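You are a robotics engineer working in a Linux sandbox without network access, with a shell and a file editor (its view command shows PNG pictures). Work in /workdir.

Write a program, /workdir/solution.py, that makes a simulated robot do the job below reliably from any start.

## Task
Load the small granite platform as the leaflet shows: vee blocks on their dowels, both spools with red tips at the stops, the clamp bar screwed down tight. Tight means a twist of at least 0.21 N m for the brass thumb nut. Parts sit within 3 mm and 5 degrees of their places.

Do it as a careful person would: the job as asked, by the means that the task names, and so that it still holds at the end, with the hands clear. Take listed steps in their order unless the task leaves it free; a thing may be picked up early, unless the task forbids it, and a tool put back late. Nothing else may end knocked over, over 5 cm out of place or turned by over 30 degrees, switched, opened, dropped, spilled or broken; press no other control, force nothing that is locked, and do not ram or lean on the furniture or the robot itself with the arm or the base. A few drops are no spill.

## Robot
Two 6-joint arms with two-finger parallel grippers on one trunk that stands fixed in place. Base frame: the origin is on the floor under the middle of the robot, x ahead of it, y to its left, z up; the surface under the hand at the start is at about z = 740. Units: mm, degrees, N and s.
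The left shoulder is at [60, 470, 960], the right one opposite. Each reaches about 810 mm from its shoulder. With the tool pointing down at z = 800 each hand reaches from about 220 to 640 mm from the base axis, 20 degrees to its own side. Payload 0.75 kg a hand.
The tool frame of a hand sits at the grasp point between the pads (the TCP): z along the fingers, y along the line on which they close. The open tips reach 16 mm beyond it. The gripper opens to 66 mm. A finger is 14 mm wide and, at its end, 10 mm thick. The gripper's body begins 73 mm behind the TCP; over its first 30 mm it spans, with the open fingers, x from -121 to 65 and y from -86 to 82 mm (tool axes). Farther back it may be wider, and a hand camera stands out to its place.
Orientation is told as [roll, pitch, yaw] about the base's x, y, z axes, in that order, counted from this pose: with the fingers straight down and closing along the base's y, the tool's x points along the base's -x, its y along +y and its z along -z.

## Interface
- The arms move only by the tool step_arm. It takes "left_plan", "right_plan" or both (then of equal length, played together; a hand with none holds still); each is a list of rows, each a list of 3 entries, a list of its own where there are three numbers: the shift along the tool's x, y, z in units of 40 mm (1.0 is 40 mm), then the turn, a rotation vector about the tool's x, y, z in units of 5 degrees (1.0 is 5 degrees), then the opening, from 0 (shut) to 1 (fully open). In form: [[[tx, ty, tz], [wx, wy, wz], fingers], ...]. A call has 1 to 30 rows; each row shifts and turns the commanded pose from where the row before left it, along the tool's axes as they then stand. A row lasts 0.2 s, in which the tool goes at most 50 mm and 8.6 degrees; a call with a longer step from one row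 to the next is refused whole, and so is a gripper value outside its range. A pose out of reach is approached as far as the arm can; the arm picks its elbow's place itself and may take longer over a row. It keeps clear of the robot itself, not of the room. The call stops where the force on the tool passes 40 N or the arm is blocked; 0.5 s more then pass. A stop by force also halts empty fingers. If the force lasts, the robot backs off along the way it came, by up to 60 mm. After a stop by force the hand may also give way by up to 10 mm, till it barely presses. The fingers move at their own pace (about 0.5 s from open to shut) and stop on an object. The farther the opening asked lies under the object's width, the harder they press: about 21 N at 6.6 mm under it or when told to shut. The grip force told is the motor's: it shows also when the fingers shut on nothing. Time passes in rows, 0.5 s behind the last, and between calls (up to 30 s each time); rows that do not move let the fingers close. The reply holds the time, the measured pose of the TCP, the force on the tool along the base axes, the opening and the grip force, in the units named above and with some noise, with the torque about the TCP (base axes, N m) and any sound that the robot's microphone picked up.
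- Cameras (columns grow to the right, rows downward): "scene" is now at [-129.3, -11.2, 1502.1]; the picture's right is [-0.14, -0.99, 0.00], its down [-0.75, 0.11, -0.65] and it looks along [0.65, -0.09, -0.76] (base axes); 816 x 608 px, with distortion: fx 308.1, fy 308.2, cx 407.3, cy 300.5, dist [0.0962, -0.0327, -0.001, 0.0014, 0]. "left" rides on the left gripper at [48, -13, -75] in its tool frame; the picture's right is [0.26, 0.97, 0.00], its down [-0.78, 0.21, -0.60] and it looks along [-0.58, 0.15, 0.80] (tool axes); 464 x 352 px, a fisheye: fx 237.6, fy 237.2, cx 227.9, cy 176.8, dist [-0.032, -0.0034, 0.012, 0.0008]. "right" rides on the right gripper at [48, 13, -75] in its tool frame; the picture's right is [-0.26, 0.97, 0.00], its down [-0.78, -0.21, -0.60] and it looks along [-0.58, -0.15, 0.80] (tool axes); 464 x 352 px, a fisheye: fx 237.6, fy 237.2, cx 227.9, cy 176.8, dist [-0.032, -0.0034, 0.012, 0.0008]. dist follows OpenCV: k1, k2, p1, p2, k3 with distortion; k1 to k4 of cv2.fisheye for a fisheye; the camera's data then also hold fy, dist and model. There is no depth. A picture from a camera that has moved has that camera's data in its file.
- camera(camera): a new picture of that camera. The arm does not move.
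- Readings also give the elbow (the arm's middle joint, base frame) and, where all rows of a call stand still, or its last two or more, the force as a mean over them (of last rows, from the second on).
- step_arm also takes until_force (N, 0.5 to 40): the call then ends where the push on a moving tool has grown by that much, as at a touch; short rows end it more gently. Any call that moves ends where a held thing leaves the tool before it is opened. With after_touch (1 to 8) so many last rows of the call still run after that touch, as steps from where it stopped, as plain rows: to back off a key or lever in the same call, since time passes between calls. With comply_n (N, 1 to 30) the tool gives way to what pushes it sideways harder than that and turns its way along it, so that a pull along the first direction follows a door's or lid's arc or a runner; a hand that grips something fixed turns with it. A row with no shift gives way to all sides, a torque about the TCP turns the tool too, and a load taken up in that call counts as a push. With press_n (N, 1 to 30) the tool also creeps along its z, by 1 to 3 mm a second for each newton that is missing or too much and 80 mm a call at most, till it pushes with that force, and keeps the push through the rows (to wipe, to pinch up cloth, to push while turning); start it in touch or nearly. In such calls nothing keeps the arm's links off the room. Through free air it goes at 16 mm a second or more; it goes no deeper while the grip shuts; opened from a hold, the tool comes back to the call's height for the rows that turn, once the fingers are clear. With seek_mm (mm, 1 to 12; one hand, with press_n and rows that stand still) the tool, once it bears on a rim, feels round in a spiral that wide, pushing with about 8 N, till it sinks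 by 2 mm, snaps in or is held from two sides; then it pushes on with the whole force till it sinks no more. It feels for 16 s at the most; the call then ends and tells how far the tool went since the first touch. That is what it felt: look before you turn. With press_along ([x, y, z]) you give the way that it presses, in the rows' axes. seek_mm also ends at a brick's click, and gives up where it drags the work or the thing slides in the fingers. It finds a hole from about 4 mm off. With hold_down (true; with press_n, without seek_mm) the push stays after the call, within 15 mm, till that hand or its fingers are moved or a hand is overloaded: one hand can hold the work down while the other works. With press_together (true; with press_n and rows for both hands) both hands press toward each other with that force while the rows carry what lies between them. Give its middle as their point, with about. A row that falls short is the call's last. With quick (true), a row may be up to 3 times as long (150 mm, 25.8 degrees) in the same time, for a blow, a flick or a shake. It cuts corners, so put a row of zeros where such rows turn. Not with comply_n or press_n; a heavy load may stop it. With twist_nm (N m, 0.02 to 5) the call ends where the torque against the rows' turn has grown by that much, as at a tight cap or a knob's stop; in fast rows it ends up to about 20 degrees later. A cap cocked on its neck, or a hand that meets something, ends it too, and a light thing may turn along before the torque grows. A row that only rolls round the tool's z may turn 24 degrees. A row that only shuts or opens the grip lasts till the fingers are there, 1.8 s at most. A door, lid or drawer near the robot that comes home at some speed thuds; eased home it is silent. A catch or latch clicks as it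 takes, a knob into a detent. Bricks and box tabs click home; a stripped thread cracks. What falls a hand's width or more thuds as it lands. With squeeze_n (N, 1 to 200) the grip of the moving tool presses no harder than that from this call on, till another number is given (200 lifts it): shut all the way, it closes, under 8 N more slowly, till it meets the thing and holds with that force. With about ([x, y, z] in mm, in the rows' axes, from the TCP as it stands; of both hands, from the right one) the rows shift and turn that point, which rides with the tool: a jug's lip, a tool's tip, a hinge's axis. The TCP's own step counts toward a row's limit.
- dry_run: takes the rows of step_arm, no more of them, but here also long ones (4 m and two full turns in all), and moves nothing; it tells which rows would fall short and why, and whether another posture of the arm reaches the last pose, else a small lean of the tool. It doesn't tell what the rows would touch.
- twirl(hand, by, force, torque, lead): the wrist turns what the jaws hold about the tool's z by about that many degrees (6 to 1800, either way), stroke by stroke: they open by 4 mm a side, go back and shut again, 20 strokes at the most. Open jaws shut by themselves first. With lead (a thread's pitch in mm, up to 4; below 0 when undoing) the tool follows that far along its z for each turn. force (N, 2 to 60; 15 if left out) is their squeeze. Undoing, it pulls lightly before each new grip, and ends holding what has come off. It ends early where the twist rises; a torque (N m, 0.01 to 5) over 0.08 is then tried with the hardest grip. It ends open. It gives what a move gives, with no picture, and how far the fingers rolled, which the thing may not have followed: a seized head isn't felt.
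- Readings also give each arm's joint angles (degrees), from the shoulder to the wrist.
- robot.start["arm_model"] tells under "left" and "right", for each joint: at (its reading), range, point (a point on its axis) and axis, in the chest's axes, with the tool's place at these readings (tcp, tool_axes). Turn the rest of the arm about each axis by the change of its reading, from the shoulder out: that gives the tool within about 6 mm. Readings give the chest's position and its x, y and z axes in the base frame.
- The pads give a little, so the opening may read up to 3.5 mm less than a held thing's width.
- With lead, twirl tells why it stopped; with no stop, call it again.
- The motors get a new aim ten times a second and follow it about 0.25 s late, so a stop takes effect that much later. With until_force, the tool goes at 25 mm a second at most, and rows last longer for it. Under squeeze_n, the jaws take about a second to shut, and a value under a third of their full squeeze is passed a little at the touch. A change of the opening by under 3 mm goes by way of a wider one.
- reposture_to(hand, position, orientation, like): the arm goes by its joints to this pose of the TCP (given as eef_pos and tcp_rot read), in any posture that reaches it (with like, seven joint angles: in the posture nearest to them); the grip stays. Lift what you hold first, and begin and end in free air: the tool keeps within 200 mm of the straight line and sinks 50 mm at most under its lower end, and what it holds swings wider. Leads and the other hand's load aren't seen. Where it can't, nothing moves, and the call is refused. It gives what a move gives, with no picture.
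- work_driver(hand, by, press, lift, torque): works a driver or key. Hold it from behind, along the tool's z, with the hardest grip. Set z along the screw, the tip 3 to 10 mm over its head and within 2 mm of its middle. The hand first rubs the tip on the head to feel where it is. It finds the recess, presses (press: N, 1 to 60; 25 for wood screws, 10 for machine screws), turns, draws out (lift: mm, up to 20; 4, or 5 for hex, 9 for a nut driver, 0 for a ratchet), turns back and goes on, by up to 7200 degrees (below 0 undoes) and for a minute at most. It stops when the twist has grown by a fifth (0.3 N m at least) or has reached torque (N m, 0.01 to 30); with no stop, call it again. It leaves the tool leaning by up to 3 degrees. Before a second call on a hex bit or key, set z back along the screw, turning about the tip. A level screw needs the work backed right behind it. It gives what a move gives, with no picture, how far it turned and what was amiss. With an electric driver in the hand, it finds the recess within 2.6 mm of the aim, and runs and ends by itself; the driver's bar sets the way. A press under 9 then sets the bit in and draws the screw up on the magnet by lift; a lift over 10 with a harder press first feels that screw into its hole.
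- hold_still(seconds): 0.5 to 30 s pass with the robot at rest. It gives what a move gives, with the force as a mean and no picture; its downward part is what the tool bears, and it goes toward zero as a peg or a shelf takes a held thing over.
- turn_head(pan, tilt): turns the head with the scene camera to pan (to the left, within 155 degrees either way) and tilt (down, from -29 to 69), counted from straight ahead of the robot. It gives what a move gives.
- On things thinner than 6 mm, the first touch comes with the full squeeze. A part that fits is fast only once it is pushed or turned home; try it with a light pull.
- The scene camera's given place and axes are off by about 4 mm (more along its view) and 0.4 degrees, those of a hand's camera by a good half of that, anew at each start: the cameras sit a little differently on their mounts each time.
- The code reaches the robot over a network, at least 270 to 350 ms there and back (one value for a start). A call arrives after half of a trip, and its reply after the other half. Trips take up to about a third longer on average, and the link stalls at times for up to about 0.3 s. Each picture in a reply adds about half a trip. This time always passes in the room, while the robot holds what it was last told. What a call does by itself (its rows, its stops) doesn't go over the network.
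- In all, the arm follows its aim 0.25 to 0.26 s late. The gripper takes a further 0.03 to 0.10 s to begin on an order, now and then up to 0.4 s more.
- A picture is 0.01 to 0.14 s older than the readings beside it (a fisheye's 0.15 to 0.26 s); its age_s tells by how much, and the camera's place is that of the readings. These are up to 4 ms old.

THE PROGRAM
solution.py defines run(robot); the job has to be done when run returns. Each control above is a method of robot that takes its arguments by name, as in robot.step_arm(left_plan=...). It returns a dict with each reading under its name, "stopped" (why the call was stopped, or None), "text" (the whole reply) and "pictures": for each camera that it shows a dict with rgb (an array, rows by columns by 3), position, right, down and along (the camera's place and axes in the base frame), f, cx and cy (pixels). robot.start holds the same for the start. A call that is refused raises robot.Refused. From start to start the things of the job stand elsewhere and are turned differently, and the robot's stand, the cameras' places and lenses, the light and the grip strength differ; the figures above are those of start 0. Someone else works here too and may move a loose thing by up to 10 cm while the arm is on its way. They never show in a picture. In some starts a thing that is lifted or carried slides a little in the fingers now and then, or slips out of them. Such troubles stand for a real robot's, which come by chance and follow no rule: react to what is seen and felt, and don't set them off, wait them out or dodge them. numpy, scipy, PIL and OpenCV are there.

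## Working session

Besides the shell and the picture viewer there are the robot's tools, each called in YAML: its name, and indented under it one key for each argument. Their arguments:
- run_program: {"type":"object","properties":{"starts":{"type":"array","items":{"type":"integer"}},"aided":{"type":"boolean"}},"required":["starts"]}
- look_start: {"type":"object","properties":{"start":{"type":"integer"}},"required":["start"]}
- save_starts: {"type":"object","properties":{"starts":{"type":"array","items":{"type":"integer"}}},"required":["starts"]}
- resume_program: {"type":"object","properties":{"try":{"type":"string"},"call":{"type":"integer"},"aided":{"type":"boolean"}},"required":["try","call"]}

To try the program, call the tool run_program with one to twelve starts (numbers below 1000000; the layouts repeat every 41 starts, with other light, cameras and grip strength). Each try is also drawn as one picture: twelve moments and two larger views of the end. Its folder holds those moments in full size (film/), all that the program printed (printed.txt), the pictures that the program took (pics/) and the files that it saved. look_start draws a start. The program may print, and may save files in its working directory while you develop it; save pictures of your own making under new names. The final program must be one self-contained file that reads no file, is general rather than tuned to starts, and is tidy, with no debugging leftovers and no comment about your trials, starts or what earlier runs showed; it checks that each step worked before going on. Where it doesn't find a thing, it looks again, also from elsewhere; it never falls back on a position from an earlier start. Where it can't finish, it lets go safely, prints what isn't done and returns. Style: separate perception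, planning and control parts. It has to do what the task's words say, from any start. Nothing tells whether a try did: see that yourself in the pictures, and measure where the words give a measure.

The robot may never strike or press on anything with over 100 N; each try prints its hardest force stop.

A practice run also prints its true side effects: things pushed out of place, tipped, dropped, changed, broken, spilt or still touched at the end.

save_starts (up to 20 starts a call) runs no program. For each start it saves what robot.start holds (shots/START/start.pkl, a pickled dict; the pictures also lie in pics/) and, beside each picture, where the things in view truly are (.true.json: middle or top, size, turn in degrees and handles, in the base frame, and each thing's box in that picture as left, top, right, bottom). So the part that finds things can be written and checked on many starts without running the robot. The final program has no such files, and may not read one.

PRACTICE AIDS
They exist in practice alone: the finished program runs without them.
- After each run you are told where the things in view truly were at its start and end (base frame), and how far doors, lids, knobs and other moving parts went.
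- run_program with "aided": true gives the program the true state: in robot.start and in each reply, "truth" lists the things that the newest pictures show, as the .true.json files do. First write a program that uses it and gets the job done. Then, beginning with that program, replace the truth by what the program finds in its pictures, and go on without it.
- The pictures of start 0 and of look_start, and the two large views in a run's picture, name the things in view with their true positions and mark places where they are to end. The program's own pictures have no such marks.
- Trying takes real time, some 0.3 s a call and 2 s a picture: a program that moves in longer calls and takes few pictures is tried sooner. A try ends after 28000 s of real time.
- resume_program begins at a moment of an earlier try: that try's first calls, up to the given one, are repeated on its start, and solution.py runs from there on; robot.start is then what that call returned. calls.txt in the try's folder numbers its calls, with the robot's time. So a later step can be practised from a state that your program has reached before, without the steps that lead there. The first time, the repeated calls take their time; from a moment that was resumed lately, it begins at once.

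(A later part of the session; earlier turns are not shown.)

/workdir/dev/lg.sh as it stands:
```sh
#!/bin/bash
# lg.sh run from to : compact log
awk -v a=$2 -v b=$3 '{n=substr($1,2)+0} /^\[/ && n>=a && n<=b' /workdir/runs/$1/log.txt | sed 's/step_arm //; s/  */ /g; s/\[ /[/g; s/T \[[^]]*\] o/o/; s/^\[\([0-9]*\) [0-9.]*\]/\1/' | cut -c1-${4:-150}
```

```bash
cd /workdir; for r in runs/023_start*; do echo "== $r"; grep -h -e SETBACK -e SLID $r/log.txt | cut -c1-110 | head -14; tail -3 $r/printed.txt | cut -c1-150; done
```

```text
== runs/023_start0
[34 84.2] SETBACK the right hand stopped: stopped in row 4 (right hand): the held thing left the tool; the com
[36 89.1] SETBACK no grip on the vee block was found
[37 89.1] SETBACK no grip on the vee block was found
[38 89.1] SETBACK no grip on the vee block was found
[39 89.1] SETBACK no grip on the vee block was found
[40 89.1] SETBACK no grip on the vee block was found
[41 89.1] SETBACK no grip on the vee block was found
[42 89.1] SETBACK no grip on the vee block was found
[43 89.1] SETBACK no grip on the vee block was found
[44 89.1] SETBACK no grip on the vee block was found
setback: no grip on the vee block was found
not done: the far left vee block is not in place; the far right vee block is not in place; the near left vee block is not in place; the near right vee
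real 388 cpu 108
== runs/023_start10
[168 326.7] SETBACK the spool is not in the fingers
[172 338.4] SETBACK the spool is not in the fingers
[255 518.6] SETBACK the spool is not in the fingers
[259 529.4] SETBACK the spool is not in the fingers
[263 540.8] SETBACK the spool is not in the fingers
[267 551.9] SETBACK the spool is not in the fingers
[319 648.9] SETBACK the spool is not in the fingers
[323 662.5] SETBACK the spool is not in the fingers
[327 675.0] SETBACK the spool is not in the fingers
[445 933.2]   held 28.4 SLID moved [ 1.2  0.2 -1.1] [-0.   2.8  0.6] F [ 5.8  5.9 -6.9]
[449 942.1]   held 28.4 SLID moved [-0.6 -1.4  1.7] [ 0.6  1.1 -0.1] F [-5.5 -3.7  3.2]
[500 1051.3]   held 28.6 SLID moved [ 0.4 -0.3 -1. ] [-0.4 -0.4  0.6] F [ 1.1 -1.5  1.7]
[579 1274.6]   held 28.7 SLID moved [ 0.5 -0.2  0.6] [ -1.1 -17.   -3. ] F [-6.6 -8.3  1.4]
[593 1311.9] SETBACK the thumb nut does not go on
setback: the thumb nut does not go on
not done: the right thumb nut is not in place
real 2198 cpu 305
== runs/023_start11
[308 714.7]   held 28.2 SLID moved [ 1.  -0.1  0.4] [  2.9 -12.4   3.8] F [ 4.2  5.2 -7.3]
[336 767.6]   held 28.4 SLID moved [-2.3  0.4  4.7] [-0.6  4.   0.9] F [ 8.3  2.6 -5.9]
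[347 790.2] SETBACK the nut has not caught on its stud
[383 860.4]   held 29.0 SLID moved [-0.8  0.2 -0.1] [0.5 0.1 0.8] F [ 0.3 -0.4 -5. ]
[448 1067.7]   held 29.1 SLID moved [ 0.1  0.2 -0.1] [ 1. -2. -3.] F [-12.4  -9.5  -2.6]
[455 1087.5]   held 29.1 SLID moved [-0.3 -0.1  0.4] [ 1.6 -0.7  3.3] F [13.3  8.5  1.4]
[503 1256.7] JOB DONE
The platform is loaded and both nuts are tight.
real 2049 cpu 231
== runs/023_start12
[318 701.4]   held 29.2 SLID moved [-0.7  0.3 -0.9] [ 0.5  0.4 -4.6] F [ 0.8 -0.8 -6.1]
[324 723.4]   held 29.2 SLID moved [ 0.   0.  -0.1] [-0.5 -4.3 -0.8] F [ 1.3 -0.9  2.9]
[328 734.1]   held 29.2 SLID moved [ 0.1  0.  -0.5] [ 1.8  4.5 -0.7] F [ 8.3 -5.  -3.3]
[331 743.9]   held 29.2 SLID moved [ 0.4 -0.1 -0.6] [2.4 0.2 0.6] F [ 5.3 -1.8 -3.7]
[392 921.5]   held 29.1 SLID moved [-0.7 -0.2  1.8] [-1.4  5.9 -1.4] F [11.4  4.4 -5.7]
[503 1218.9] JOB DONE
The platform is loaded and both nuts are tight.
real 1978 cpu 218
== runs/023_start13
[41 99.1]   held 31.2 SLID moved [-0. -0. -0.] [0.7 0.7 0.3] F [-6.3  9.2  1.8]
[93 228.1] SETBACK the left hand stopped: stopped in row 6 (left hand): the held thing left the tool; the comm
[103 248.3] SETBACK the vee block is not where it was
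[124 290.3] SETBACK the vee block is not in the fingers
[231 486.7] SETBACK the vee block does not get to its seat
[321 664.4] SETBACK the vee block does not get to its seat
[408 830.2] SETBACK the vee block does not get to its seat
[494 1005.4] SETBACK the vee block does not get to its seat
[581 1165.4] SETBACK the vee block does not get to its seat
[670 1366.0] SETBACK no grip on the vee block was found
[674 1390.7] SETBACK no grip on the vee block was found
setback: no grip on the vee block was found
not done: the near right vee block is not in place; the left spool is not in place; the right spool is not in place; the clamp bar is not in place; th
real 2188 cpu 398
== runs/023_start14
[502 1266.0] JOB DONE
The platform is loaded and both nuts are tight.
real 2024 cpu 206
== runs/023_start15
[147 344.2] SETBACK the spool is not in the fingers
[170 408.3] SETBACK the spool is not where it was
[318 764.0]   held 29.1 SLID moved [-0.6  0.   0.7] [ 1.7 -7.7  3.2] F [-4.6 -6.8  0.6]
[471 1229.2] JOB DONE
The platform is loaded and both nuts are tight.
real 2060 cpu 239
== runs/023_start3
[130 283.6] SETBACK the vee block is not where it was
[330 774.1]   held 29.2 SLID moved [-0.  -0.1 -0.3] [-0.6  1.4 -0.8] F [-2.4  2.7  0.9]
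[393 979.2]   held 28.7 SLID moved [ 1.7 -0.2 -1.1] [ 0.2  0.6 -0.2] F [ 8.4  1.7 -5.2]
[419 1033.4]   held 28.7 SLID moved [-1.  -0.2  0.6] [ 1.  -3.8  1.1] F [ 7.5  3.1 -5.1]
[427 1054.0]   held 28.7 SLID moved [-0.5  0.1 -0.2] [ 1.1  5.9 -1.9] F [-5.7 -8.7 -1.1]
[480 1229.9] JOB DONE
The platform is loaded and both nuts are tight.
real 2184 cpu 274
== runs/023_start4
[67 171.2]   held 35.8 SLID moved [-0.7  0.5 -0.5] [ 1.   2.  -0.5] F [ 2.5 -6.4 -7.4]
[77 200.3]   held 35.8 SLID moved [ 0.   0.1 -0. ] [ 0.1  0.3 -0.3] F [ 7.2 -9.2 -2. ]
[80 207.5]   held 35.8 SLID moved [-0.1 -0.   0.1] [-0.2  0.   0. ] F [-9.5 13.3 -0.2]
[82 212.9]   held 35.8 SLID moved [ 0.1 -0.1 -0. ] [-0.1 -0.1  0.1] F [ 10.6 -14.5  -4.6]
[200 478.5] SETBACK the left hand stopped: stopped in row 7 (left hand): the held thing left the tool; the com
[212 505.0] SETBACK the spool is not where it was
[530 1321.9] JOB DONE
The platform is loaded and both nuts are tight.
real 2302 cpu 298
== runs/023_start5
[81 213.1] SETBACK the vee block is not where it was
[536 1400.7] JOB DONE
The platform is loaded and both nuts are tight.
real 2253 cpu 274
== runs/023_start6
[420 997.7]   held 28.4 SLID moved [-0.1 -0.1  0.5] [-0.1  0.8  1.1] F [1.6 1.7 2.3]
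[491 1217.1] JOB DONE
The platform is loaded and both nuts are tight.
real 2020 cpu 248
== runs/023_start7
[261 581.8] SETBACK the grip on the clamp bar is not as planned
[277 642.6] SETBACK the left hand does not get to its place
[293 709.0] SETBACK the left hand met something: stopped in row 3 (left hand): the force on the tool passed it
[313 779.3] SETBACK the grip on the clamp bar is not as planned
[321 794.4] SETBACK no grip on the clamp bar was found
[325 821.8] SETBACK no grip on the clamp bar was found
[329 849.2] SETBACK no grip on the clamp bar was found
[333 877.3] SETBACK no grip on the clamp bar was found
[337 905.5] SETBACK no grip on the clamp bar was found
[341 934.4] SETBACK no grip on the clamp bar was found
setback: no grip on the clamp bar was found
not done: the clamp bar is not in place; the left thumb nut is not in place; the right thumb nut is not in place
real 1724 cpu 382
```

```bash
cd /workdir; for r in 8 17; do echo "=== $r"; dev/lg.sh 026_start$r 0 9999 170 | grep -v -e stock -e ' \. ' -e TRUE -e CHECK -e ' seat ' | awk '/DROP/{buf=""} {buf=buf"\n"$0} END{print buf}' | head -40; done
```

```text
=== 8

509 DROP thumb nut [547. 45. 911.]
512 fell [([545.0, 48.0, 883.0], -154.0, 0), ([453.0, -321.0, 748.0], 42.0, 0)] platform [547. -44.]
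512 SETBACK dropped
514 survey [('thumb nut', [455.0, -325.0, 749.0], 1), ('thumb nut', [621.0, 51.0, 817.0], 1)] [339.4 26.9]
526 SETBACK the thumb nut is not where it was
528 survey [('thumb nut', [455.0, -325.0, 749.0], 1), ('thumb nut', [621.0, 50.0, 817.0], 1)] [339.4 26.9]
541 SETBACK the thumb nut is not where it was
546 survey [('thumb nut', [455.0, -325.0, 749.0], 1), ('thumb nut', [621.0, 51.0, 817.0], 1)] [339.4 26.9]
558 SETBACK the thumb nut is not where it was
560 survey [('thumb nut', [455.0, -325.0, 749.0], 1), ('thumb nut', [621.0, 50.0, 817.0], 1)] [339.4 26.9]
572 SETBACK the thumb nut is not where it was
574 survey [('thumb nut', [455.0, -325.0, 749.0], 1), ('thumb nut', [621.0, 51.0, 817.0], 1)] [339.4 26.9]
586 SETBACK the thumb nut is not where it was
588 survey [('thumb nut', [455.0, -325.0, 749.0], 1), ('thumb nut', [621.0, 51.0, 817.0], 1)] [339.4 26.9]
600 SETBACK the thumb nut is not where it was
602 survey [('thumb nut', [455.0, -325.0, 749.0], 1), ('thumb nut', [621.0, 51.0, 817.0], 1)] [339.4 26.9]
615 SETBACK the thumb nut is not where it was
617 survey [('thumb nut', [455.0, -325.0, 749.0], 1), ('thumb nut', [621.0, 51.0, 817.0], 1)] [339.4 26.9]
629 SETBACK the thumb nut is not where it was
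=== 17

213 DROP spool [497. 100. 931.]
216 fell [([621.0, 67.0, 751.0], -8.0, 90), ([305.0, -59.0, 803.0], -116.0, 0)] platform [492. 13.]
216 SETBACK dropped
218 survey [('spool', [303.0, -57.0, 803.0], 1), ('clamp bar', [367.0, -325.0, 748.0], 1), ('thumb nut', [277.0, -165.0, 749.0], 1), ('thumb nut', [433.0, -168.0, 749.0],
223 found spool 0.12 13 [503.2 -113.3 885.8] [534.1 -71.4 886. ] [-0.1 0.8 -0.5 886. ]
226 found spool 0.1 8 [524.7 146.5 892. ] [523.4 147. 892.7] [-0. 0.7 -0.7 892.6]
226 found spool 0.34 20 [540.1 116.9 843.8] [540.7 117.3 836.9] [0. 0.8 -0.6 836.9]
228 found spool 0.55 17 [513.4 126.1 892. ] [548.5 107. 841.8] [-0. 0.7 -0.7 841.8]
228 found spool 0.16 9 [531.4 69.9 870. ] [532.3 70.5 869.5] [-0.1 0.6 -0.8 869.5]
228 SETBACK the spool is not where it was
230 survey [('spool', [303.0, -57.0, 803.0], 1), ('clamp bar', [367.0, -325.0, 748.0], 1), ('thumb nut', [433.0, -168.0, 749.0], 1), ('thumb nut', [277.0, -165.0, 749.0],
235 found spool 0.16 12 [528.9 -72.1 843.8] [562.3 -33.3 843.3] [-0. 0.8 -0.6 843.3]
238 found spool 0.37 20 [522. 131.2 892. ] [517.5 138.9 892.8] [0.1 0.7 -0.7 892.8]
241 found spool 0.89 59 [540.7 110.1 870. ] [617.2 70.6 751.7] [-1. 0. -0. 751.7]
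241 found spool 0.76 13 [550.2 81.3 850. ] [614.7 71.1 751.1] [-1. 0. -0. 751.1]
241 SETBACK the spool is not where it was
243 survey [('spool', [303.0, -57.0, 803.0], 1), ('clamp bar', [367.0, -325.0, 748.0], 1), ('thumb nut', [277.0, -165.0, 749.0], 1), ('thumb nut', [433.0, -168.0, 749.0],
247 found spool 0.72 92 [304. -58.1 803. ] [302.8 -57.7 803.3] [0. 0. 1. 803.4]
247 leg spool left 1 50 None 3.6
252 pick spool 20 share 0.75 131 [-1.3 2.3 -0.3] [1. -0.7 -0.3] [0.1 0.2 0.2]
254 pick spool 0 share 0.62 127 [0.2 0. 0.2] [0.1 -0.4 0.6] [0.1 0.1 0.1]
258 gripped 21.5 of 22 21.5
260 held 21.5 moved [0.4 -0.2 0.4] [-0.1 1.9 0.1] F [4.5 -7. -8.2]
264 held 21.5 moved [-0.3 0.3 0.1] [0. -0.3 -0.4] F [0.1 -0.3 -0.2]
266 lower 2 1.8 [-4.1 3.5 2.1]
267 lower -1 -0.4 [-3. 2.1 2.8]
268 lower -4 -1.3 [-4.5 2.1 5.9]
269 lower -7 -1.1 [-4.2 3.6 7.8]
274 found spool 0.88 174 [434.2 299.1 751. ] [434.5 298.3 748.9] [-1. -0. -0. 748.9]
274 leg spool left 1 255 left spool 0.7
278 pick spool 20 share 0.71 166 [-6.4 -1.6 -7.4] [-0.1 2.6 0.2] [0.2 0.1 0.2]
280 pick spool 0 share 0.65 197 [0.5 0.2 2.4] [0.2 -0.5 -0.2] [0.1 0. 0.1]
282 gripped 21.6 of 22 21.7
284 held 21.6 SLID moved [4. 0.4 -3.8] [0.4 -0.2 0.4] F [7.9 -3.6 -7.6]
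288 held 21.6 moved [0.1 -0.3 -1.7] [0. 2. -0.7] F [2.2 -2. 0.2]
290 held 21.6 moved [-0. -0. 0.1] [0. -0. 0.2] F [12.6 -12.9 -3.8]
290 line up [-0.9 1.2 -2.9] [0.4 0.3 0.2]
292 held 21.6 moved [-0.1 0.1 0.1] [-0. -0. 0.1] F [0.9 -1.4 0.4]
292 seen [-3.6 -0.7 3.2] [-0.3 -0.4 -0.1] [0.9 -1.4 0.4]
```

```bash
cd /workdir; dev/lg.sh 026_start19 0 9999 190 | grep -v -e stock -e ' \. ' -e TRUE -e CHECK -e ' seat [fnlrc][aeil][^t]' -e lower | sed -n '/DROP thumb/,$p' | head -120; grep -n -B12 "does not get to its place" runs/026_start19/log.txt | grep -v TRUE | cut -c1-170 | head -50
```

```text
471 DROP thumb nut [266. -15. 838.]
474 fell [([287.0, -27.0, 755.0], 80.0, 90), ([522.0, -219.0, 748.0], 25.0, 0)] platform [498. 20.]
474 SETBACK dropped
476 survey [('thumb nut', [527.0, -209.0, 749.0], 1), ('thumb nut', [295.0, -20.0, 749.0], 1)] [338.7 -59.3]
488 found thumb nut 0.83 44 [295.1 -22. 754.8] [297.9 -26.6 750. ] [-0. 0. -1. 758.5]
488 SETBACK no hand can get at the thumb nut
490 survey [('thumb nut', [527.0, -209.0, 749.0], 1), ('thumb nut', [295.0, -20.0, 749.0], 1)] [338.7 -59.3]
502 found thumb nut 0.8 69 [298.6 -21.6 748.5] [296.7 -21.1 753.6] [-0. 1. -0. 753.6]
502 found thumb nut 0.98 40 [528. -212.3 748.5] [530. -213.4 748.5] [-0. 0. 1. 740.]
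502 leg thumb nut left 0 70 left thumb nut 2.1
505 pick thumb nut 20 share 0.69 78 [-1.3 0.4 -0.6] [0. -0.2 -0.6] [0.3 0.1 0.4]
507 pick thumb nut 0 share 0.77 108 [-0.5 -0.1 0.4] [0.1 0.4 -0.9] [0.2 0.1 0.2]
509 gripped 28.0 of 30 32.0
511 held 28.0 moved [0.9 0.1 0.6] [-0.1 -0.9 -0.9] F [2.3 -5.8 -5.8]
517 held 28.0 moved [0. -0.1 -0. ] [-0. 1.5 0.1] F [0.9 0.3 2.4]
519 held 28.0 moved [0.3 -0.2 -0.4] [-0. -0.2 0.7] F [0.9 0.3 1.1]
519 line up [-0.5 -0.6 1.1] [-0.1 -0.5 -0.4]
522 held 28.0 moved [-0.3 0.2 0.1] [-0. -0.1 -1.3] F [13.8 -6.7 -4.8]
522 seen [-1.6 -0.1 5.7] [1. 1.4 0.9] [13.8 -6.7 -4.8]
524 held 28.0 moved [-0. 0.1 0.6] [0. -0.6 0.5] F [-11.9 3.9 2.6]
524 seen [-1.7 -0.3 1.9] [1.6 0.6 -17.2] [-11.9 3.9 2.6]
539 SETBACK the left thumb nut is not in its seat
541 survey [('thumb nut', [528.0, -210.0, 749.0], 1), ('thumb nut', [552.0, 121.0, 817.0], 1)] [338.7 -59.3]
553 SETBACK the thumb nut is not where it was
555 survey [('thumb nut', [527.0, -210.0, 749.0], 1), ('thumb nut', [553.0, 121.0, 817.0], 1)] [338.7 -59.3]
567 found thumb nut 0.95 77 [499. 104.4 865. ] [497.5 107.8 868.8] [-0. 0. 1. 860.3]
567 SETBACK the thumb nut is not where it was
569 survey [('thumb nut', [527.0, -210.0, 749.0], 1), ('thumb nut', [498.0, 108.0, 869.0], 1)] [338.7 -59.3]
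581 leg thumb nut left 0 5 left thumb nut 0.0
585 pick thumb nut 20 share 0.95 61 [-3.3 3.3 -1.9] [5.3 1.9 -0.2] [0.3 0.4 0.6]
587 pick thumb nut 0 share 0.95 74 [1.2 -0.7 1.5] [0.8 -1.4 0.2] [0.1 0.2 0.3]
590 gripped 29.1 of 30 32.3
592 held 29.1 moved [0.3 0.3 0.9] [-0.1 0.7 -0.5] F [-5.2 4.8 -4.3]
594 held 29.1 moved [0.4 -0.2 -0.8] [0.1 -0.1 -0.3] F [13.1 -11.9 0.9]
596 held 29.1 moved [-0.3 0.1 0.3] [-0. -0.4 -0.1] F [9.3 -6.5 1.2]
596 line up [-0.4 0.2 5. ] [0.5 -0.4 -0.1]
598 held 29.1 moved [0.3 -0.1 -0.4] [0.2 0.4 0.4] F [9.7 -7.2 0.3]
598 line up [-1.2 0.2 -2. ] [-0.5 0.3 -0.4]
601 held 29.1 moved [-0.1 -0. 0.2] [-0.2 0.1 -0.3] F [13.7 -11.7 -0.2]
601 seen [-0.8 0.6 2.6] [0.4 0.8 0.3] [13.7 -11.7 -0.2]
603 held 29.1 moved [-0. 0.3 0. ] [-0.1 -0.9 -0.3] F [-10.9 8.8 -2.6]
603 seen [-0.1 1.2 0.7] [1.2 0.3 -47.3] [-10.9 8.8 -2.6]
616 SETBACK the left thumb nut is not in its seat
618 survey [('thumb nut', [527.0, -210.0, 749.0], 1), ('thumb nut', [553.0, 120.0, 817.0], 1)] [338.7 -59.3]
67-[39 90.5]   found vee block 0.87 66 [507.2 -28.9 814.7] [506.4 -29.7 815.1] [  0.    1.   -0.  815.5]
68-[39 90.5]       stock [ 0.9 -1.3 -0.3] [0.3 0.2 0.1] [-0.1 -0.  -0.  -0.3 -0.1  0.2] right J [[39.99, 42.29, 54.21, 8.92, 71.11, -53.89], [40.05, 42.3, 54.25, 9.22, 71
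69-[40 124.9]       . step_arm right 16 [ 294.6 -429.6 1011.7] F [5.6 1.2 1.2] T [ 0.5 -1.8  0.3] o 65.8 0.2  
70-[40 124.9] leg vee block left 1 40 None 6.6
71-[40 124.9]       stock [ 4.5  1.2 -2.5] [ 0.1  0.1 -0. ] [ 0.2 -0.9  0.3 -0.1  0.8  0.2] left J [[-9.66, -24.02, 122.89, -0.12, 81.21, -9.64], [-9.87, -23.08, 122.63, 
72-[41 130.3]       . step_arm left 22 [452.5 -49.8 864.3] F [-5.1 11.5  2.6] T [0.8 0.8 2.1] o 0.0 23.0  
73-[42 131.5]       . step_arm left 1 [453.3 -52.4 865. ] F [-5.4 13.2  0.8] T [-1.4 -0.3 -1.2] o 39.9 0.1  
74-[43 131.5] pick vee block 20 share 0.92 163 [-0.6 -0.9  1. ] [0.5 2.2 0.3] [0.3 0.1 0.1]
75-[43 131.5]       stock [-1.5 -2.7  0.2] [ 0.2 -0.1 -0.2] [ 0.   0.6 -1.4 -0.2  0.3  0.4] left J [[-65.44, 57.73, 47.22, 52.85, 62.01, -89.39], [-65.44, 57.13, 48.58, 5
76-[44 133.4]       . step_arm left 3 [462.3 -52.7 855. ] F [-18.8  24.   10.5] T [-2.8 -2.4 -3.1] o 38.0 0.0  
77-[44 133.4]       stock [-4.8 -2.3 -8.9] [ 0.3 -0.3 -0.1] [-0.4 -1.   0.2  0.   0.4  0.1] left J [[-64.33, 60.48, 42.74, 50.03, 62.81, -85.74], [-63.93, 61.47, 42.5, 50
78-[45 134.6]       . step_arm left 2 [462.4 -53.7 854.9] F [-16.6  10.7  15.4] T [ 0.2 -1.2  0.2] o 36.8 0.1  
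79:[45 134.6] SETBACK the left hand does not get to its place
--
425-[205 636.2]       . step_arm right 4 [ 345.4 -182.5  796.2] F [-1.  -2.9  3.9] T [-0.3  2.1  0.3] o 65.9 0.0  
426-[206 638.1]       . step_arm right 1 [ 345.3 -181.5  795.7] F [-0.8 -2.2  3.1] T [-0.4  1.7  0.1] o 44.6 0.0  
427-[207 638.1] pick vee block 20 share 0.87 158 [-2.1  1.5  0.1] [0.3 0.3 0.6] [0.3 0.1 0.1]
428-[207 638.1]       stock [-2.   0.9 -0.7] [-0.  -0.4  0.4] [ 0.1 -0.2 -0.1  0.1  0.2  0.2] right J [[63.47, 27.7, 134.65, -116.12, 44.83, 158.8], [63.36, 27.87, 134.73
429-[208 642.1]       . step_arm right 4 [ 356.6 -179.6  773. ] F [-3.1 -4.4  4.1] T [-0.2 -1.6 -0.9] o 44.6 0.1  
430-[209 642.1] pick vee block 0 share 0.75 133 [-0.  -0.2  0.3] [-0.2 -0.4 -0. ] [0.3 0.1 0.1]
431-[209 642.1]       stock [-0.3  0.   0.2] [-0.1 -0.  -0.4] [-0.1 -0.   0.  -0.3 -0.  -0.3] right J [[61.09, 32.43, 132.47, -121.62, 44.51, 162.03], [61.18, 32.45, 132.
432-[210 646.0]       . step_arm right 3 [ 368.9 -175.8  761.8] F [-5.6 -3.9 12.6] T [-3.2  0.6 -2. ] o 45.1 0.9  
434-[210 646.0]       stock [-6.2  1.5 -1.5] [-0.3 -1.  -0.2] [-0.  -0.6  0.  -0.3  0.5 -0.3] right J [[59.7, 35.9, 130.06, -124.49, 45.95, 163.87], [59.71, 36.52, 130.01
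435-[211 647.8]       . step_arm right 1 [ 369.6 -175.2  761.4] F [-8.7 -3.5 17.6] T [-4.9 -4.  -3.6] o 45.5 0.8  
437:[211 647.8] SETBACK the right hand does not get to its place
```

```bash
cd /workdir; dev/lg.sh 026_start19 505 541 230 | grep -v -e stock  | cut -c1-230 | grep -v -e "TRUE.*vee" -e "TRUE.*spool" | head -90; tail -30 runs/026_start19/printed.txt | cut -c1-250
```

```text
505 pick thumb nut 20 share 0.69 78 [-1.3 0.4 -0.6] [0. -0.2 -0.6] [0.3 0.1 0.4]
506 . left 4 [275.1 -32.9 788.4] F [0.2 -1.9 3.4] o 42.9 0.1 
507 pick thumb nut 0 share 0.77 108 [-0.5 -0.1 0.4] [0.1 0.4 -0.9] [0.2 0.1 0.2]
508 . left 3 [279.4 -34.4 769.1] F [-2.5 8.4 2.2] o 42.9 0.0 
509 . left 3 [279.9 -35.4 769.1] F [-3.1 7.8 1.8] o 28.0 32.0 
509 TRUE {name: brass thumb nut, centre: [287, -27, 754], yaw: 80, tilt: 90}
509 gripped 28.0 of 30 32.0
510 . left 3 [281. -36.1 785.2] F [2.3 -5.8 -5.8] o 28.0 32.2 
510 TRUE {name: brass thumb nut, centre: [288, -28, 770], yaw: 80, tilt: 90}
511 held 28.0 moved [0.9 0.1 0.6] [-0.1 -0.9 -0.9] F [2.3 -5.8 -5.8]
512 . left 3 [280.3 -34.6 821.3] F [0.1 -0.4 -4.5] o 28.0 32.1 
512 TRUE {name: brass thumb nut, centre: [287, -27, 806], yaw: 80, tilt: 90}
513 . left 3 [280.8 -35.1 882.8] F [0.2 0.1 -4.9] o 28.0 31.8 
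513 TRUE {name: brass thumb nut, centre: [287, -28, 867], yaw: 80, tilt: 90}
514 . left 3 [280.9 -35. 941.2] F [1.1 0. -4.7] o 28.0 32.7 
514 TRUE {name: brass thumb nut, centre: [287, -27, 926], yaw: 80, tilt: 90}
515 . left 20 [502.1 115.9 939.3] F [-0.8 -0.8 1.2] o 28.0 32.8 
515 TRUE {name: brass thumb nut, centre: [495, 100, 941], yaw: 149, tilt: 180}
516 . left 2 [503.6 112.7 909.7] F [0.9 0.3 2.4] o 28.0 32.0 
516 TRUE {name: brass thumb nut, centre: [496, 97, 912], yaw: 149, tilt: 179}
517 held 28.0 moved [0. -0.1 -0. ] [-0. 1.5 0.1] F [0.9 0.3 2.4]
518 . left 2 [502. 113.1 900.1] F [0.9 0.3 1.1] o 28.0 32.7 
518 TRUE {name: brass thumb nut, centre: [495, 98, 902], yaw: 150, tilt: 179}
519 held 28.0 moved [0.3 -0.2 -0.4] [-0. -0.2 0.7] F [0.9 0.3 1.1]
519 line up [-0.5 -0.6 1.1] [-0.1 -0.5 -0.4]
520 . left 4 [501.3 113.7 891.3] F [1.4 -1. 2.2] o 28.0 32.8 
520 TRUE {name: brass thumb nut, centre: [495, 98, 894], yaw: 150, tilt: 178}
521 . left 17 [501.2 114. 884.6] F [13.8 -6.7 -4.8] o 28.0 32.3 
521 TRUE {name: brass thumb nut, centre: [494, 98, 887], yaw: 150, tilt: 178}
522 TRUE {name: brass thumb nut, centre: [494, 98, 887], yaw: 151, tilt: 178}
522 held 28.0 moved [-0.3 0.2 0.1] [-0. -0.1 -1.3] F [13.8 -6.7 -4.8]
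522 seen [-1.6 -0.1 5.7] [1. 1.4 0.9] [13.8 -6.7 -4.8]
523 . left 4 [503.8 108.5 882.2] F [-11.9 3.9 2.6] o 28.0 32.0 
523 TRUE {name: brass thumb nut, centre: [495, 98, 883], yaw: 133, tilt: 178}
524 held 28.0 moved [-0. 0.1 0.6] [0. -0.6 0.5] F [-11.9 3.9 2.6]
524 seen [-1.7 -0.3 1.9] [1.6 0.6 -17.2] [-11.9 3.9 2.6]
525 . left 1 [504.6 108.2 881.1] F [2.6 -1. 0.7] o 28.0 32.0 
525 TRUE {name: brass thumb nut, centre: [495, 97, 882], yaw: 133, tilt: 178}
526 . left 1 [503.5 108.1 877.7] F [1.4 0.7 1. ] o 38.3 0.0 
526 TRUE {name: brass thumb nut, centre: [495, 98, 875], yaw: 133, tilt: 180}
527 . left 6 [519.7 133.2 912.7] F [0. 0.3 -4.6] o 38.3 0.0 
528 seat left thumb nut 0.22 23 106 [0.9 0.8 -0.2] [0.2 -0.8 0.2] [0.4 0.5 0.7] False
529 . left 4 [519.1 134.5 980.3] F [-0.7 -0.9 -3.9] o 66.0 0.0 
530 . left 18 [461.5 13.8 983.8] F [0.9 -0.3 -4. ] o 66.0 0.1 
531 . left 3 [461. 14.7 934.6] F [10.2 -11.9 0.9] o 66.0 0.1 
532 seat left thumb nut 0.25 31 124 [-0.1 0.4 -1.2] [-1.6 -0.2 -0.3] [0.5 0.2 0.8] False
533 . left 12 [442.7 -11.2 925.4] F [-1.1 2.3 2.1] o 66.0 0.0 
534 seat left thumb nut 0.15 4 27 [-0.3 0.6 0.3] [-0.2 -0.3 0. ] [1.3 1.4 1.2] False
535 . left 19 [291.4 428.8 1010.8] F [5.5 -1.1 1.8] o 66.0 0.1 
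536 . right 17 [462.1 -6.6 927.6] F [-8.2 -8.9 -1.1] o 66.0 0.0 
537 seat left thumb nut 0.13 9 70 [-0.6 0.4 0. ] [0.3 0. -0. ] [0.6 1.7 1.2] False
538 . right 21 [429.4 33.6 917. ] F [-3. -6.6 0.3] o 66.0 0.0 
539 seat left thumb nut 0.0 0 0 [0. -0. 0.] [0. -0. 0.] [2. 2. 3.] False
539 SETBACK the left thumb nut is not in its seat
540 . right 20 [289.9 -429.3 1011.6] F [5.8 1.7 1.6] o 66.0 0.1 
541 survey [('thumb nut', [528.0, -210.0, 749.0], 1), ('thumb nut', [552.0, 121.0, 817.0], 1)] [338.7 -59.3]
541 CHECKPOINT step
[474 1719.8]    fell [([287.0, -27.0, 755.0], 80.0, 90), ([522.0, -219.0, 748.0], 25.0, 0)] platform [498.  20.]
setback: dropped
setback: no hand can get at the thumb nut
setback: the left thumb nut is not in its seat
setback: the thumb nut is not where it was
setback: the thumb nut is not where it was
setback: the left thumb nut is not in its seat
WATCHDOG
    self._bootstrap_inner()
    self.run()
    self.function(*self.args, **self.kwargs)
  File "solution.py", line 2493, in _bite
    print(''.join(_traceback.format_stack(f)[-6:]), flush=True)

  File "solution.py", line 2444, in _truthful
    r=_call2(self,name,**a);t=r.get('truth')
  File "solution.py", line 2398, in _counted
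    r=_call(self,name,**a)
  File "solution.py", line 1512, in call
    reply = getattr(self.robot, name)(**arguments)
```

```bash
cd /workdir; dev/lg.sh 026_start17 241 9999 290 | grep -v -e stock -e ' \. ' -e TRUE -e CHECK -e ' seat ' -e held -e lower -e pick | head -70; tail -25 runs/026_start17/printed.txt | cut -c1-200; grep -h "seen" runs/023_start*/log.txt | wc -l
```

```text
241 found spool 0.89 59 [540.7 110.1 870. ] [617.2 70.6 751.7] [-1. 0. -0. 751.7]
241 found spool 0.76 13 [550.2 81.3 850. ] [614.7 71.1 751.1] [-1. 0. -0. 751.1]
241 SETBACK the spool is not where it was
243 survey [('spool', [303.0, -57.0, 803.0], 1), ('clamp bar', [367.0, -325.0, 748.0], 1), ('thumb nut', [277.0, -165.0, 749.0], 1), ('thumb nut', [433.0, -168.0, 749.0], 1), ('spool', [617.0, 71.0, 752.0], 0)] [316.9 -25.1]
247 found spool 0.72 92 [304. -58.1 803. ] [302.8 -57.7 803.3] [0. 0. 1. 803.4]
247 leg spool left 1 50 None 3.6
258 gripped 21.5 of 22 21.5
274 found spool 0.88 174 [434.2 299.1 751. ] [434.5 298.3 748.9] [-1. -0. -0. 748.9]
274 leg spool left 1 255 left spool 0.7
282 gripped 21.6 of 22 21.7
290 line up [-0.9 1.2 -2.9] [0.4 0.3 0.2]
292 seen [-3.6 -0.7 3.2] [-0.3 -0.4 -0.1] [0.9 -1.4 0.4]
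294 seen [-0.7 -0.3 1.1] [-0.2 0.5 0.1] [-11.8 5.5 1.7]
298 filled left spool
301 found spool 0.72 70 [580.9 64.5 784. ] [617.2 70.9 750.4] [-1. 0. -0. 750.4]
301 SETBACK no hand can get at the spool
303 survey [('clamp bar', [367.0, -325.0, 748.0], 1), ('thumb nut', [277.0, -165.0, 749.0], 1), ('thumb nut', [433.0, -168.0, 749.0], 1), ('spool', [617.0, 71.0, 751.0], 0)] [317. -24.9]
308 found spool 0.67 64 [577.9 138.2 850. ] [617.3 71.4 750.9] [-1. -0. 0. 750.9]
308 SETBACK the spool is not where it was
310 survey [('clamp bar', [367.0, -325.0, 748.0], 1), ('thumb nut', [277.0, -165.0, 749.0], 1), ('thumb nut', [433.0, -168.0, 749.0], 1), ('spool', [617.0, 71.0, 751.0], 0)] [317.1 -25. ]
315 found spool 0.79 74 [581.3 61. 784. ] [617. 70.9 750.7] [-1. -0. 0. 750.7]
315 SETBACK no hand can get at the spool
320 survey [('clamp bar', [367.0, -325.0, 748.0], 1), ('thumb nut', [277.0, -165.0, 749.0], 1), ('thumb nut', [433.0, -168.0, 749.0], 1), ('spool', [617.0, 71.0, 751.0], 0)] [317. -24.9]
325 found spool 0.78 73 [576.8 61.4 784. ] [617.2 70.9 750.3] [-1. -0. -0. 750.3]
325 SETBACK no hand can get at the spool
327 survey [('clamp bar', [367.0, -325.0, 748.0], 1), ('thumb nut', [277.0, -165.0, 749.0], 1), ('thumb nut', [433.0, -168.0, 749.0], 1), ('spool', [617.0, 71.0, 751.0], 0)] [317. -24.8]
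332 found spool 0.77 74 [582.6 65.1 784. ] [616.8 71. 750.8] [-1. -0. -0. 750.8]
332 SETBACK no hand can get at the spool
334 survey [('clamp bar', [367.0, -325.0, 748.0], 1), ('thumb nut', [277.0, -165.0, 749.0], 1), ('thumb nut', [433.0, -168.0, 749.0], 1), ('spool', [617.0, 71.0, 751.0], 0)] [317. -24.8]
339 found spool 0.72 122 [615.6 72.9 751. ] [617.1 70.5 750.3] [-1. 0. -0. 750.3]
339 SETBACK no hand can get at the spool
344 survey [('clamp bar', [367.0, -325.0, 748.0], 1), ('thumb nut', [433.0, -168.0, 749.0], 1), ('thumb nut', [277.0, -165.0, 749.0], 1), ('spool', [617.0, 70.0, 751.0], 0)] [317. -25.]
349 found spool 0.04 8 [541.7 85.5 850. ] [540.4 85.9 848.6] [0.1 0.6 -0.8 848.6]
349 SETBACK the spool is not where it was
351 survey [('clamp bar', [367.0, -324.0, 748.0], 1), ('thumb nut', [277.0, -165.0, 749.0], 1), ('thumb nut', [433.0, -168.0, 749.0], 1)] [316.5 -25.3]
356 found spool 0.23 16 [532.7 -72.2 843.8] [563. -32.3 841.2] [-0.1 0.8 -0.6 841.1]
359 found spool 0.23 19 [527.2 109.3 843.8] [559.3 68.7 845.5] [0. 0.7 -0.7 845.5]
367 found spool 0.85 63 [620.5 74.4 751. ] [619.7 73.7 750.6] [-1. -0. -0. 750.6]
370 found spool 0.37 88 [547.1 85.7 850. ] [512.8 57.8 856.1] [-0.1 1. -0.3 856. ]
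370 SETBACK the spool is not where it was
375 survey [('clamp bar', [367.0, -325.0, 748.0], 1), ('thumb nut', [277.0, -165.0, 749.0], 1), ('thumb nut', [433.0, -168.0, 749.0], 1)] [316.5 -25.3]
380 found spool 0.39 22 [553.1 -73.8 843.8] [513.7 -114.7 890.4] [-0.2 0.9 -0.5 890.4]
382 found spool 0.94 64 [620.4 71.5 751. ] [618.5 70.7 750.5] [-1. -0. 0. 750.5]
382 SETBACK the spool is not where it was
384 survey [('clamp bar', [367.0, -325.0, 748.0], 1), ('thumb nut', [277.0, -165.0, 749.0], 1), ('thumb nut', [433.0, -168.0, 749.0], 1), ('spool', [618.0, 71.0, 751.0], 0)] [316.5 -25.3]
389 found spool 0.08 25 [566.5 125.5 850. ] [567.3 125.3 850.4] [0.1 0.7 -0.7 850.3]
389 SETBACK the spool is not where it was
391 survey [('clamp bar', [367.0, -325.0, 748.0], 1), ('thumb nut', [277.0, -165.0, 749.0], 1), ('thumb nut', [433.0, -168.0, 749.0], 1)] [316.5 -25.3]
396 found spool 0.18 15 [514. -81.4 863.8] [549.8 -44. 863.1] [0. 0.8 -0.6 863. ]
399 found spool 0.41 13 [490.7 151. 885.8] [489. 149.1 885.9] [0. 0.7 -0.7 885.8]
401 found spool 0.34 10 [538.2 78.1 850. ] [537.6 79. 846.5] [-0.1 0.7 -0.7 846.5]
401 SETBACK the spool is not where it was
403 survey [('clamp bar', [367.0, -325.0, 748.0], 1), ('thumb nut', [277.0, -165.0, 749.0], 1), ('thumb nut', [433.0, -168.0, 749.0], 1)] [316.5 -25.3]
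408 found spool 0.3 19 [534. -95.9 863.8] [535.9 -95.6 869.5] [-0.1 0.9 -0.5 869.5]
411 found spool 0.27 24 [491.8 160. 885.8] [490.8 160.2 882.7] [-0.1 0.7 -0.7 882.7]
419 found spool 0.84 61 [545.8 -125.3 885.8] [619.3 72.9 750.9] [-1. -0. -0. 750.9]
422 found spool 0.31 73 [533.5 64. 850. ] [513.7 58.2 854.1] [0.1 1. -0.3 854.1]
422 SETBACK the spool is not where it was
[116 396.4] filled far right vee block
[141 471.4] filled near left vee block
[172 559.8] filled near right vee block
[213 721.2] DROP spool [497. 100. 931.]
[216 725.6]    fell [([621.0, 67.0, 751.0], -8.0, 90), ([305.0, -59.0, 803.0], -116.0, 0)] platform [492.  13.]
setback: dropped
setback: the spool is not where it was
setback: the spool is not where it was
[298 1131.5] filled left spool
solution.py:809: RuntimeWarning: invalid value encountered in divide
  pattern = (drawn / drawn.sum() - ring / ring.sum())[y:y + h, x:x + w].astype(np.float32) / 2
setback: no hand can get at the spool
setback: the spool is not where it was
setback: no hand can get at the spool
setback: no hand can get at the spool
setback: no hand can get at the spool
setback: no hand can get at the spool
setback: the spool is not where it was
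setback: the spool is not where it was
setback: the spool is not where it was
setback: the spool is not where it was
setback: the spool is not where it was
setback: the spool is not where it was
not done: the right spool is not in place; the clamp bar is not in place; the left thumb nut is not in place; the right thumb nut is not in place
real 3431 cpu 495
157
```

```bash
cd /workdir; for r in runs/026_start*; do grep -h -e " found " -e "  fell" -e "] leg" $r/log.txt | awk -v r=$r '/fell/{n=4; print r, $0; next} n>0{print "     ",$0; n--}' | sed 's/  */ /g; s/\[ /[/g' | cut -c1-170 | grep -v "^runs.*vee" ; done | grep -A4 -e "fell" | awk '/fell/{print substr($0,1,150); next} /found/{print}' | head -120
```

```text
runs/026_start0 [35 86.6] fell [([349.0, 316.0, 755.0], 57.0, 0), ([527.0, 4.0, 817.0], 145.0, 90), ([477.0, 176.0, 755.0], -23.0, 0), ([378.0, 89.0, 
 [39 101.8] found vee block 0.93 57 [529. 6.3 814.7] [527.6 6.5 815.9] [0. 1. 0. 815.7]
runs/026_start1 [38 94.8] fell [([585.0, -62.0, 823.0], -41.0, 99), ([490.0, 155.0, 755.0], -44.0, 0), ([670.0, 376.0, 755.0], -108.0, 0), ([692.0, 22
 [42 108.4] found vee block 1.0 121 [582.9 -60. 824. ] [583.5 -59.2 823. ] [0.3 1. -0.1 825.1]
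 [42 108.4] found vee block 0.97 38 [691.1 229.3 755. ] [691. 225.5 757.4] [-0. 0.1 1. 742.5]
runs/026_start10 [35 77.8] fell [([332.0, 280.0, 755.0], 42.0, 0), ([415.0, 309.0, 755.0], 88.0, 0), ([559.0, 476.0, 749.0], 70.0, 90), ([473.0, 316.0
 [39 89.0] found vee block 0.93 112 [412.8 298.3 755. ] [412.5 298.9 754.6] [-0. -0. 1. 739.6]
 [39 89.0] found vee block 0.93 124 [471.7 305.5 755. ] [471.1 305.1 753.8] [-0. -0. 1. 738.8]
 [39 89.0] found vee block 0.75 42 [557.6 464.5 748.7] [557.1 466.2 748.3] [-0. 1. 0. 748.2]
runs/026_start10 [89 189.2] fell [([413.0, 148.0, 749.0], -143.0, 90), ([415.0, 309.0, 755.0], 88.0, 0), ([559.0, 476.0, 749.0], 70.0, 90), ([583.0, 1
 [96 207.3] found vee block 0.94 46 [409.2 139.6 748.7] [408.5 140.1 748.3] [0. 1. 0. 748.2]
 [99 215.9] found vee block 0.78 86 [410.6 298.7 755. ] [410.7 297.9 753.2] [0. -0. 1. 738.2]
 [99 215.9] found vee block 0.72 44 [406.9 136.1 748.7] [413.3 145.2 759.5] [0.3 0.8 -0.5 767.6]
runs/026_start10 [376 1203.2] fell [([547.0, 148.0, 840.0], 90.0, 90), ([543.0, 72.0, 840.0], -92.0, 90)] platform [542. 99.]
 [384 1241.0] found spool 0.77 153 [543. 60.2 837. ] [541. 60.9 838.8] [-0. 1. 0. 838.8]
 [415 1393.8] found clamp bar 1.0 177 [334.7 -146.7 747.5] [334.6 -148.8 748.5] [-0. -0. 1. 741.]
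runs/026_start10 [430 1433.4] fell [([545.0, 113.0, 885.0], -90.0, 0)] platform [542. 99.]
 [438 1475.0] found clamp bar 0.78 54 [573.2 92.7 887.8] [584.7 91.9 847.6] [-0. 0.6 -0.8 853.7]
 [446 1529.9] found clamp bar 0.87 110 [595.4 125.5 836.8] [578.7 110.5 855.9] [-0. 0. 1. 848.4]
 [473 1638.2] found thumb nut 1.0 83 [442. -97.3 748.5] [443.7 -97.4 746.4] [-0. 0. 1. 737.9]
runs/026_start13 [68 171.7] fell [([583.0, 48.0, 823.0], 90.0, 0), ([505.0, 14.0, 817.0], 180.0, 90), ([593.0, 192.0, 755.0], 104.0, 0), ([494.0, 235.
runs/026_start16 [35 73.7] fell [([575.0, 146.0, 823.0], -80.0, 180), ([339.0, 262.0, 755.0], -71.0, 0), ([464.0, 398.0, 755.0], -129.0, 0), ([360.0, 
 [42 93.0] found vee block 1.0 103 [581.9 153.7 821. ] [580.7 153.8 822.3] [-0. 0. -1. 837.3]
 [66 164.9] found vee block 0.91 108 [418. 504.4 748.7] [418.3 503.5 748.2] [-0. 1. 0. 748.]
 [66 164.9] found vee block 0.9 82 [465.4 405.5 755. ] [466.5 405.6 753.1] [0. -0. 1. 738.1]
runs/026_start17 [36 79.6] fell [([310.0, 313.0, 755.0], 136.0, 0), ([314.0, 107.0, 755.0], 25.0, 0), ([533.0, 48.0, 823.0], -90.0, 0), ([387.0, 150.0
 [40 93.0] found vee block 0.98 91 [530.9 51. 823. ] [530.4 51. 822.6] [0. -0. 1. 807.6]
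 [64 169.8] found vee block 0.99 132 [302.6 315.6 755. ] [302.7 315.6 753. ] [0. -0. 1. 738.]
runs/026_start17 [80 218.9] fell [([533.0, -27.0, 837.0], -105.0, 0), ([314.0, 107.0, 755.0], 25.0, 0), ([387.0, 150.0, 755.0], 108.0, 0)] platform [4
 [86 245.8] found vee block 0.96 115 [528.7 -21.7 841. ] [530.1 -24.8 837. ] [-0. -0. 1. 822.]
 [118 405.0] found vee block 0.85 108 [310.8 108. 755. ] [310.1 108.7 754.5] [0. -0. 1. 739.5]
 [118 405.0] found vee block 0.79 83 [384.4 150.8 755. ] [383.7 151.5 753.8] [0. -0. 1. 738.8]
runs/026_start17 [216 725.6] fell [([621.0, 67.0, 751.0], -8.0, 90), ([305.0, -59.0, 803.0], -116.0, 0)] platform [492. 13.]
 [223 753.9] found spool 0.12 13 [503.2 -113.3 885.8] [534.1 -71.4 886. ] [-0.1 0.8 -0.5 886. ]
 [226 767.3] found spool 0.1 8 [524.7 146.5 892. ] [523.4 147. 892.7] [-0. 0.7 -0.7 892.6]
 [226 767.3] found spool 0.34 20 [540.1 116.9 843.8] [540.7 117.3 836.9] [0. 0.8 -0.6 836.9]
 [228 783.3] found spool 0.55 17 [513.4 126.1 892. ] [548.5 107. 841.8] [-0. 0.7 -0.7 841.8]
runs/026_start19 [35 75.2] fell [([321.0, 348.0, 755.0], 128.0, 0), ([316.0, 105.0, 755.0], -101.0, 0), ([426.0, 254.0, 755.0], -118.0, 0), ([503.0, -
 [39 90.5] found vee block 0.9 26 [428.8 250.1 763.3] [426.9 263.9 754.8] [0. 0. 1. 739.8]
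 [39 90.5] found vee block 0.87 66 [507.2 -28.9 814.7] [506.4 -29.7 815.1] [0. 1. -0. 815.5]
 [52 154.1] found vee block 0.82 105 [508. -31.4 814.7] [507.1 -31.8 815.8] [0. 1. 0.1 815. ]
runs/026_start19 [291 923.5] fell [([441.0, 344.0, 751.0], -85.0, 90), ([333.0, -105.0, 803.0], -97.0, 0)] platform [498. 20.]
 [297 948.3] found spool 0.83 157 [439.2 354.3 751. ] [440.7 355.2 749.7] [-1. 0. 0. 749.7]
 [330 1132.1] found spool 0.81 120 [338.1 -96.5 803. ] [338.3 -97.3 803. ] [0. -0. 1. 803.]
runs/026_start19 [474 1719.8] fell [([287.0, -27.0, 755.0], 80.0, 90), ([522.0, -219.0, 748.0], 25.0, 0)] platform [498. 20.]
 [488 1777.2] found thumb nut 0.83 44 [295.1 -22. 754.8] [297.9 -26.6 750. ] [-0. 0. -1. 758.5]
 [502 1859.2] found thumb nut 0.8 69 [298.6 -21.6 748.5] [296.7 -21.1 753.6] [-0. 1. -0. 753.6]
 [502 1859.2] found thumb nut 0.98 40 [528. -212.3 748.5] [530. -213.4 748.5] [-0. 0. 1. 740.]
runs/026_start2 [35 93.8] fell [([411.0, 341.0, 755.0], 15.0, 0), ([486.0, 194.0, 755.0], -108.0, 0), ([559.0, 71.0, 817.0], 48.0, 90), ([395.0, 236.0
 [39 108.2] found vee block 1.0 86 [534. 75.5 835.8] [552.6 75.5 816.7] [-0. 1. 0. 816.2]
 [62 201.4] found vee block 0.98 119 [549.1 398. 748.7] [549.3 397.5 748.2] [0. 1. 0. 748.1]
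runs/026_start2 [77 251.7] fell [([411.0, 341.0, 755.0], 15.0, 0), ([486.0, 194.0, 755.0], -108.0, 0), ([568.0, 47.0, 817.0], 100.0, 90), ([395.0, 236
 [82 273.3] found vee block 0.91 41 [563.9 49.3 814.7] [563.4 48. 813.5] [-0. 1. 0. 813.4]
 [106 371.2] found vee block 0.93 113 [527.5 346.4 748.7] [527.5 347.9 748.8] [0. 1. -0. 749.]
 [106 371.2] found vee block 0.8 51 [401.6 344.4 755. ] [402.3 344.1 755. ] [0. -0. 1. 740.]
runs/026_start2 [285 1028.7] fell [([463.0, 552.0, 751.0], -72.0, 90), ([363.0, 17.0, 803.0], -114.0, 0)] platform [538. 14.]
 [291 1055.7] found spool 0.89 180 [452.6 553.2 751. ] [452.7 555. 749.9] [-1. -0. 0. 749.9]
 [324 1242.9] found spool 0.76 96 [358.5 21.7 803. ] [358.1 20.8 803. ] [0. -0. 1. 803.1]
runs/026_start2 [395 1543.0] fell [([314.0, -101.0, 751.0], -19.0, 90)] platform [538. 14.]
 [402 1573.9] found clamp bar 1.0 145 [304.7 -95.1 750.8] [309.1 -97.5 750. ] [-0. 1. -0. 750.1]
 [427 1678.2] found clamp bar 1.0 106 [554.1 -228. 750.8] [554.8 -227.2 751.2] [-0. 1. 0. 751.1]
runs/026_start3 [37 98.5] fell [([324.0, 222.0, 755.0], 103.0, 0), ([316.0, 88.0, 755.0], 38.0, 0), ([503.0, 200.0, 755.0], 73.0, 0), ([506.0, 13.0, 8
 [41 113.4] found vee block 1.0 76 [509.3 204.2 755. ] [509.5 204. 755.3] [-0. 0. 1. 740.3]
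 [41 113.4] found vee block 0.84 117 [516. 16.8 814.7] [512.4 16.5 817. ] [0. 1. -0. 817.2]
runs/026_start4 [36 89.8] fell [([350.0, 383.0, 755.0], -33.0, 0), ([365.0, 289.0, 749.0], -142.0, 90), ([639.0, 333.0, 755.0], -1.0, 0), ([401.0, 95.
 [40 105.4] found vee block 0.99 131 [405.4 94.7 755. ] [404.8 94.8 753.9] [-0. -0. 1. 738.9]
 [47 128.2] found vee block 0.87 90 [348.6 382.5 755. ] [347.6 382.8 754.7] [0. 0. 1. 739.7]
 [47 128.2] found vee block 0.95 63 [365.3 181.4 755. ] [365.2 181.1 754.5] [0. -0. 1. 739.5]
runs/026_start4 [62 159.3] fell [([547.0, 63.0, 817.0], 95.0, 90), ([365.0, 289.0, 749.0], -142.0, 90), ([639.0, 333.0, 755.0], -1.0, 0), ([366.0, 181
 [66 173.5] found vee block 0.94 61 [551.6 63.7 814.7] [550.8 63.7 815.9] [0. 1. 0. 815.8]
runs/026_start6 [35 76.9] fell [([442.0, 337.0, 755.0], -88.0, 0), ([262.0, 362.0, 755.0], 73.0, 0), ([478.0, 219.0, 749.0], 101.0, 90), ([316.0, 282.
 [39 85.2] found vee block 0.97 98 [263.3 366.5 755. ] [262.9 366. 753.8] [0. 0. 1. 738.8]
 [39 85.2] found vee block 0.96 129 [315.7 285.5 755. ] [316.8 285.8 753.5] [0. -0. 1. 738.5]
 [39 85.2] found vee block 0.92 93 [443.1 340.6 755. ] [443.7 341.2 752.8] [-0. -0. 1. 737.8]
 [39 85.2] found vee block 0.95 41 [471. 223.4 755. ] [479.1 222.1 747.8] [-0. 1. -0. 747.9]
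runs/026_start6 [90 225.2] fell [([508.0, 308.0, 755.0], -72.0, 0), ([167.0, 493.0, 9.0], -61.0, 90), ([478.0, 219.0, 749.0], 101.0, 90), ([533.0, 48.
 [100 263.0] found vee block 0.93 87 [510.9 313.5 755. ] [511. 314.1 754. ] [0. -0. 1. 739.]
 [100 263.0] found vee block 1.0 99 [480.7 224.8 748.7] [481.2 224.3 750.4] [0. 1. 0.2 747.7]
 [104 298.4] found vee block 0.85 41 [483.9 223.9 748.7] [483.6 224.2 748.2] [-0. 1. -0. 748.2]
 [116 365.6] found vee block 0.89 59 [479.5 223. 748.7] [479.9 222.4 747.8] [0. 1. 0. 747.8]
runs/026_start8 [37 92.3] fell [([545.0, -4.0, 823.0], 77.0, 0), ([342.0, 198.0, 755.0], -123.0, 0), ([632.0, 308.0, 755.0], -94.0, 0), ([450.0, 152.0
 [41 106.7] found vee block 0.96 68 [548.1 -6.8 823. ] [546.8 -7.6 823. ] [0. -0. 1. 808.]
 [41 106.7] found vee block 0.66 35 [341.6 197.8 755. ] [342.6 196.4 754.5] [0. -0. 1. 739.5]
 [41 106.7] found vee block 0.86 19 [635. 307.3 755. ] [634.6 305.6 754.5] [-0. 0. 1. 739.5]
runs/026_start8 [55 143.6] fell [([565.0, 2.0, 823.0], 94.0, 99), ([342.0, 198.0, 755.0], -123.0, 0), ([632.0, 308.0, 755.0], -94.0, 0), ([450.0, 152.
 [59 158.4] found vee block 0.71 94 [568. -1.3 824. ] [567.3 -2.3 822.9] [0.2 1. -0.1 824. ]
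 [82 238.9] found vee block 0.7 73 [561.4 -306.9 755. ] [561. -306.6 753.6] [0. 0. 1. 738.6]
runs/026_start8 [351 1281.6] fell [([547.0, 315.0, 751.0], -126.0, 90), ([339.0, -4.0, 803.0], -88.0, 0)] platform [547. -44.]
 [358 1313.6] found spool 0.61 116 [546. 316.6 751. ] [545.8 311.4 748.7] [-1. 0. 0. 748.7]
 [387 1464.5] found spool 0.72 93 [342.3 -5.8 803. ] [341.2 -5.6 803.1] [-0. -0. 1. 803.2]
runs/026_start8 [455 1725.1] fell [([365.0, -182.0, 747.0], -88.0, 0)] platform [547. -44.]
 [461 1746.2] found clamp bar 1.0 172 [364.3 -181.6 747.5] [365.9 -182.8 745.9] [0. -0. 1. 738.4]
 [497 1872.8] found thumb nut 0.98 82 [423.7 -220.7 748.5] [424.4 -220.6 747.4] [0. -0. 1. 738.9]
 [497 1872.8] found thumb nut 1.0 80 [452.5 -321.9 748.5] [453.4 -322.7 747.4] [-0. 0. 1. 738.9]
runs/026_start8 [512 1913.9] fell [([545.0, 48.0, 883.0], -154.0, 0), ([453.0, -321.0, 748.0], 42.0, 0)] platform [547. -44.]
```

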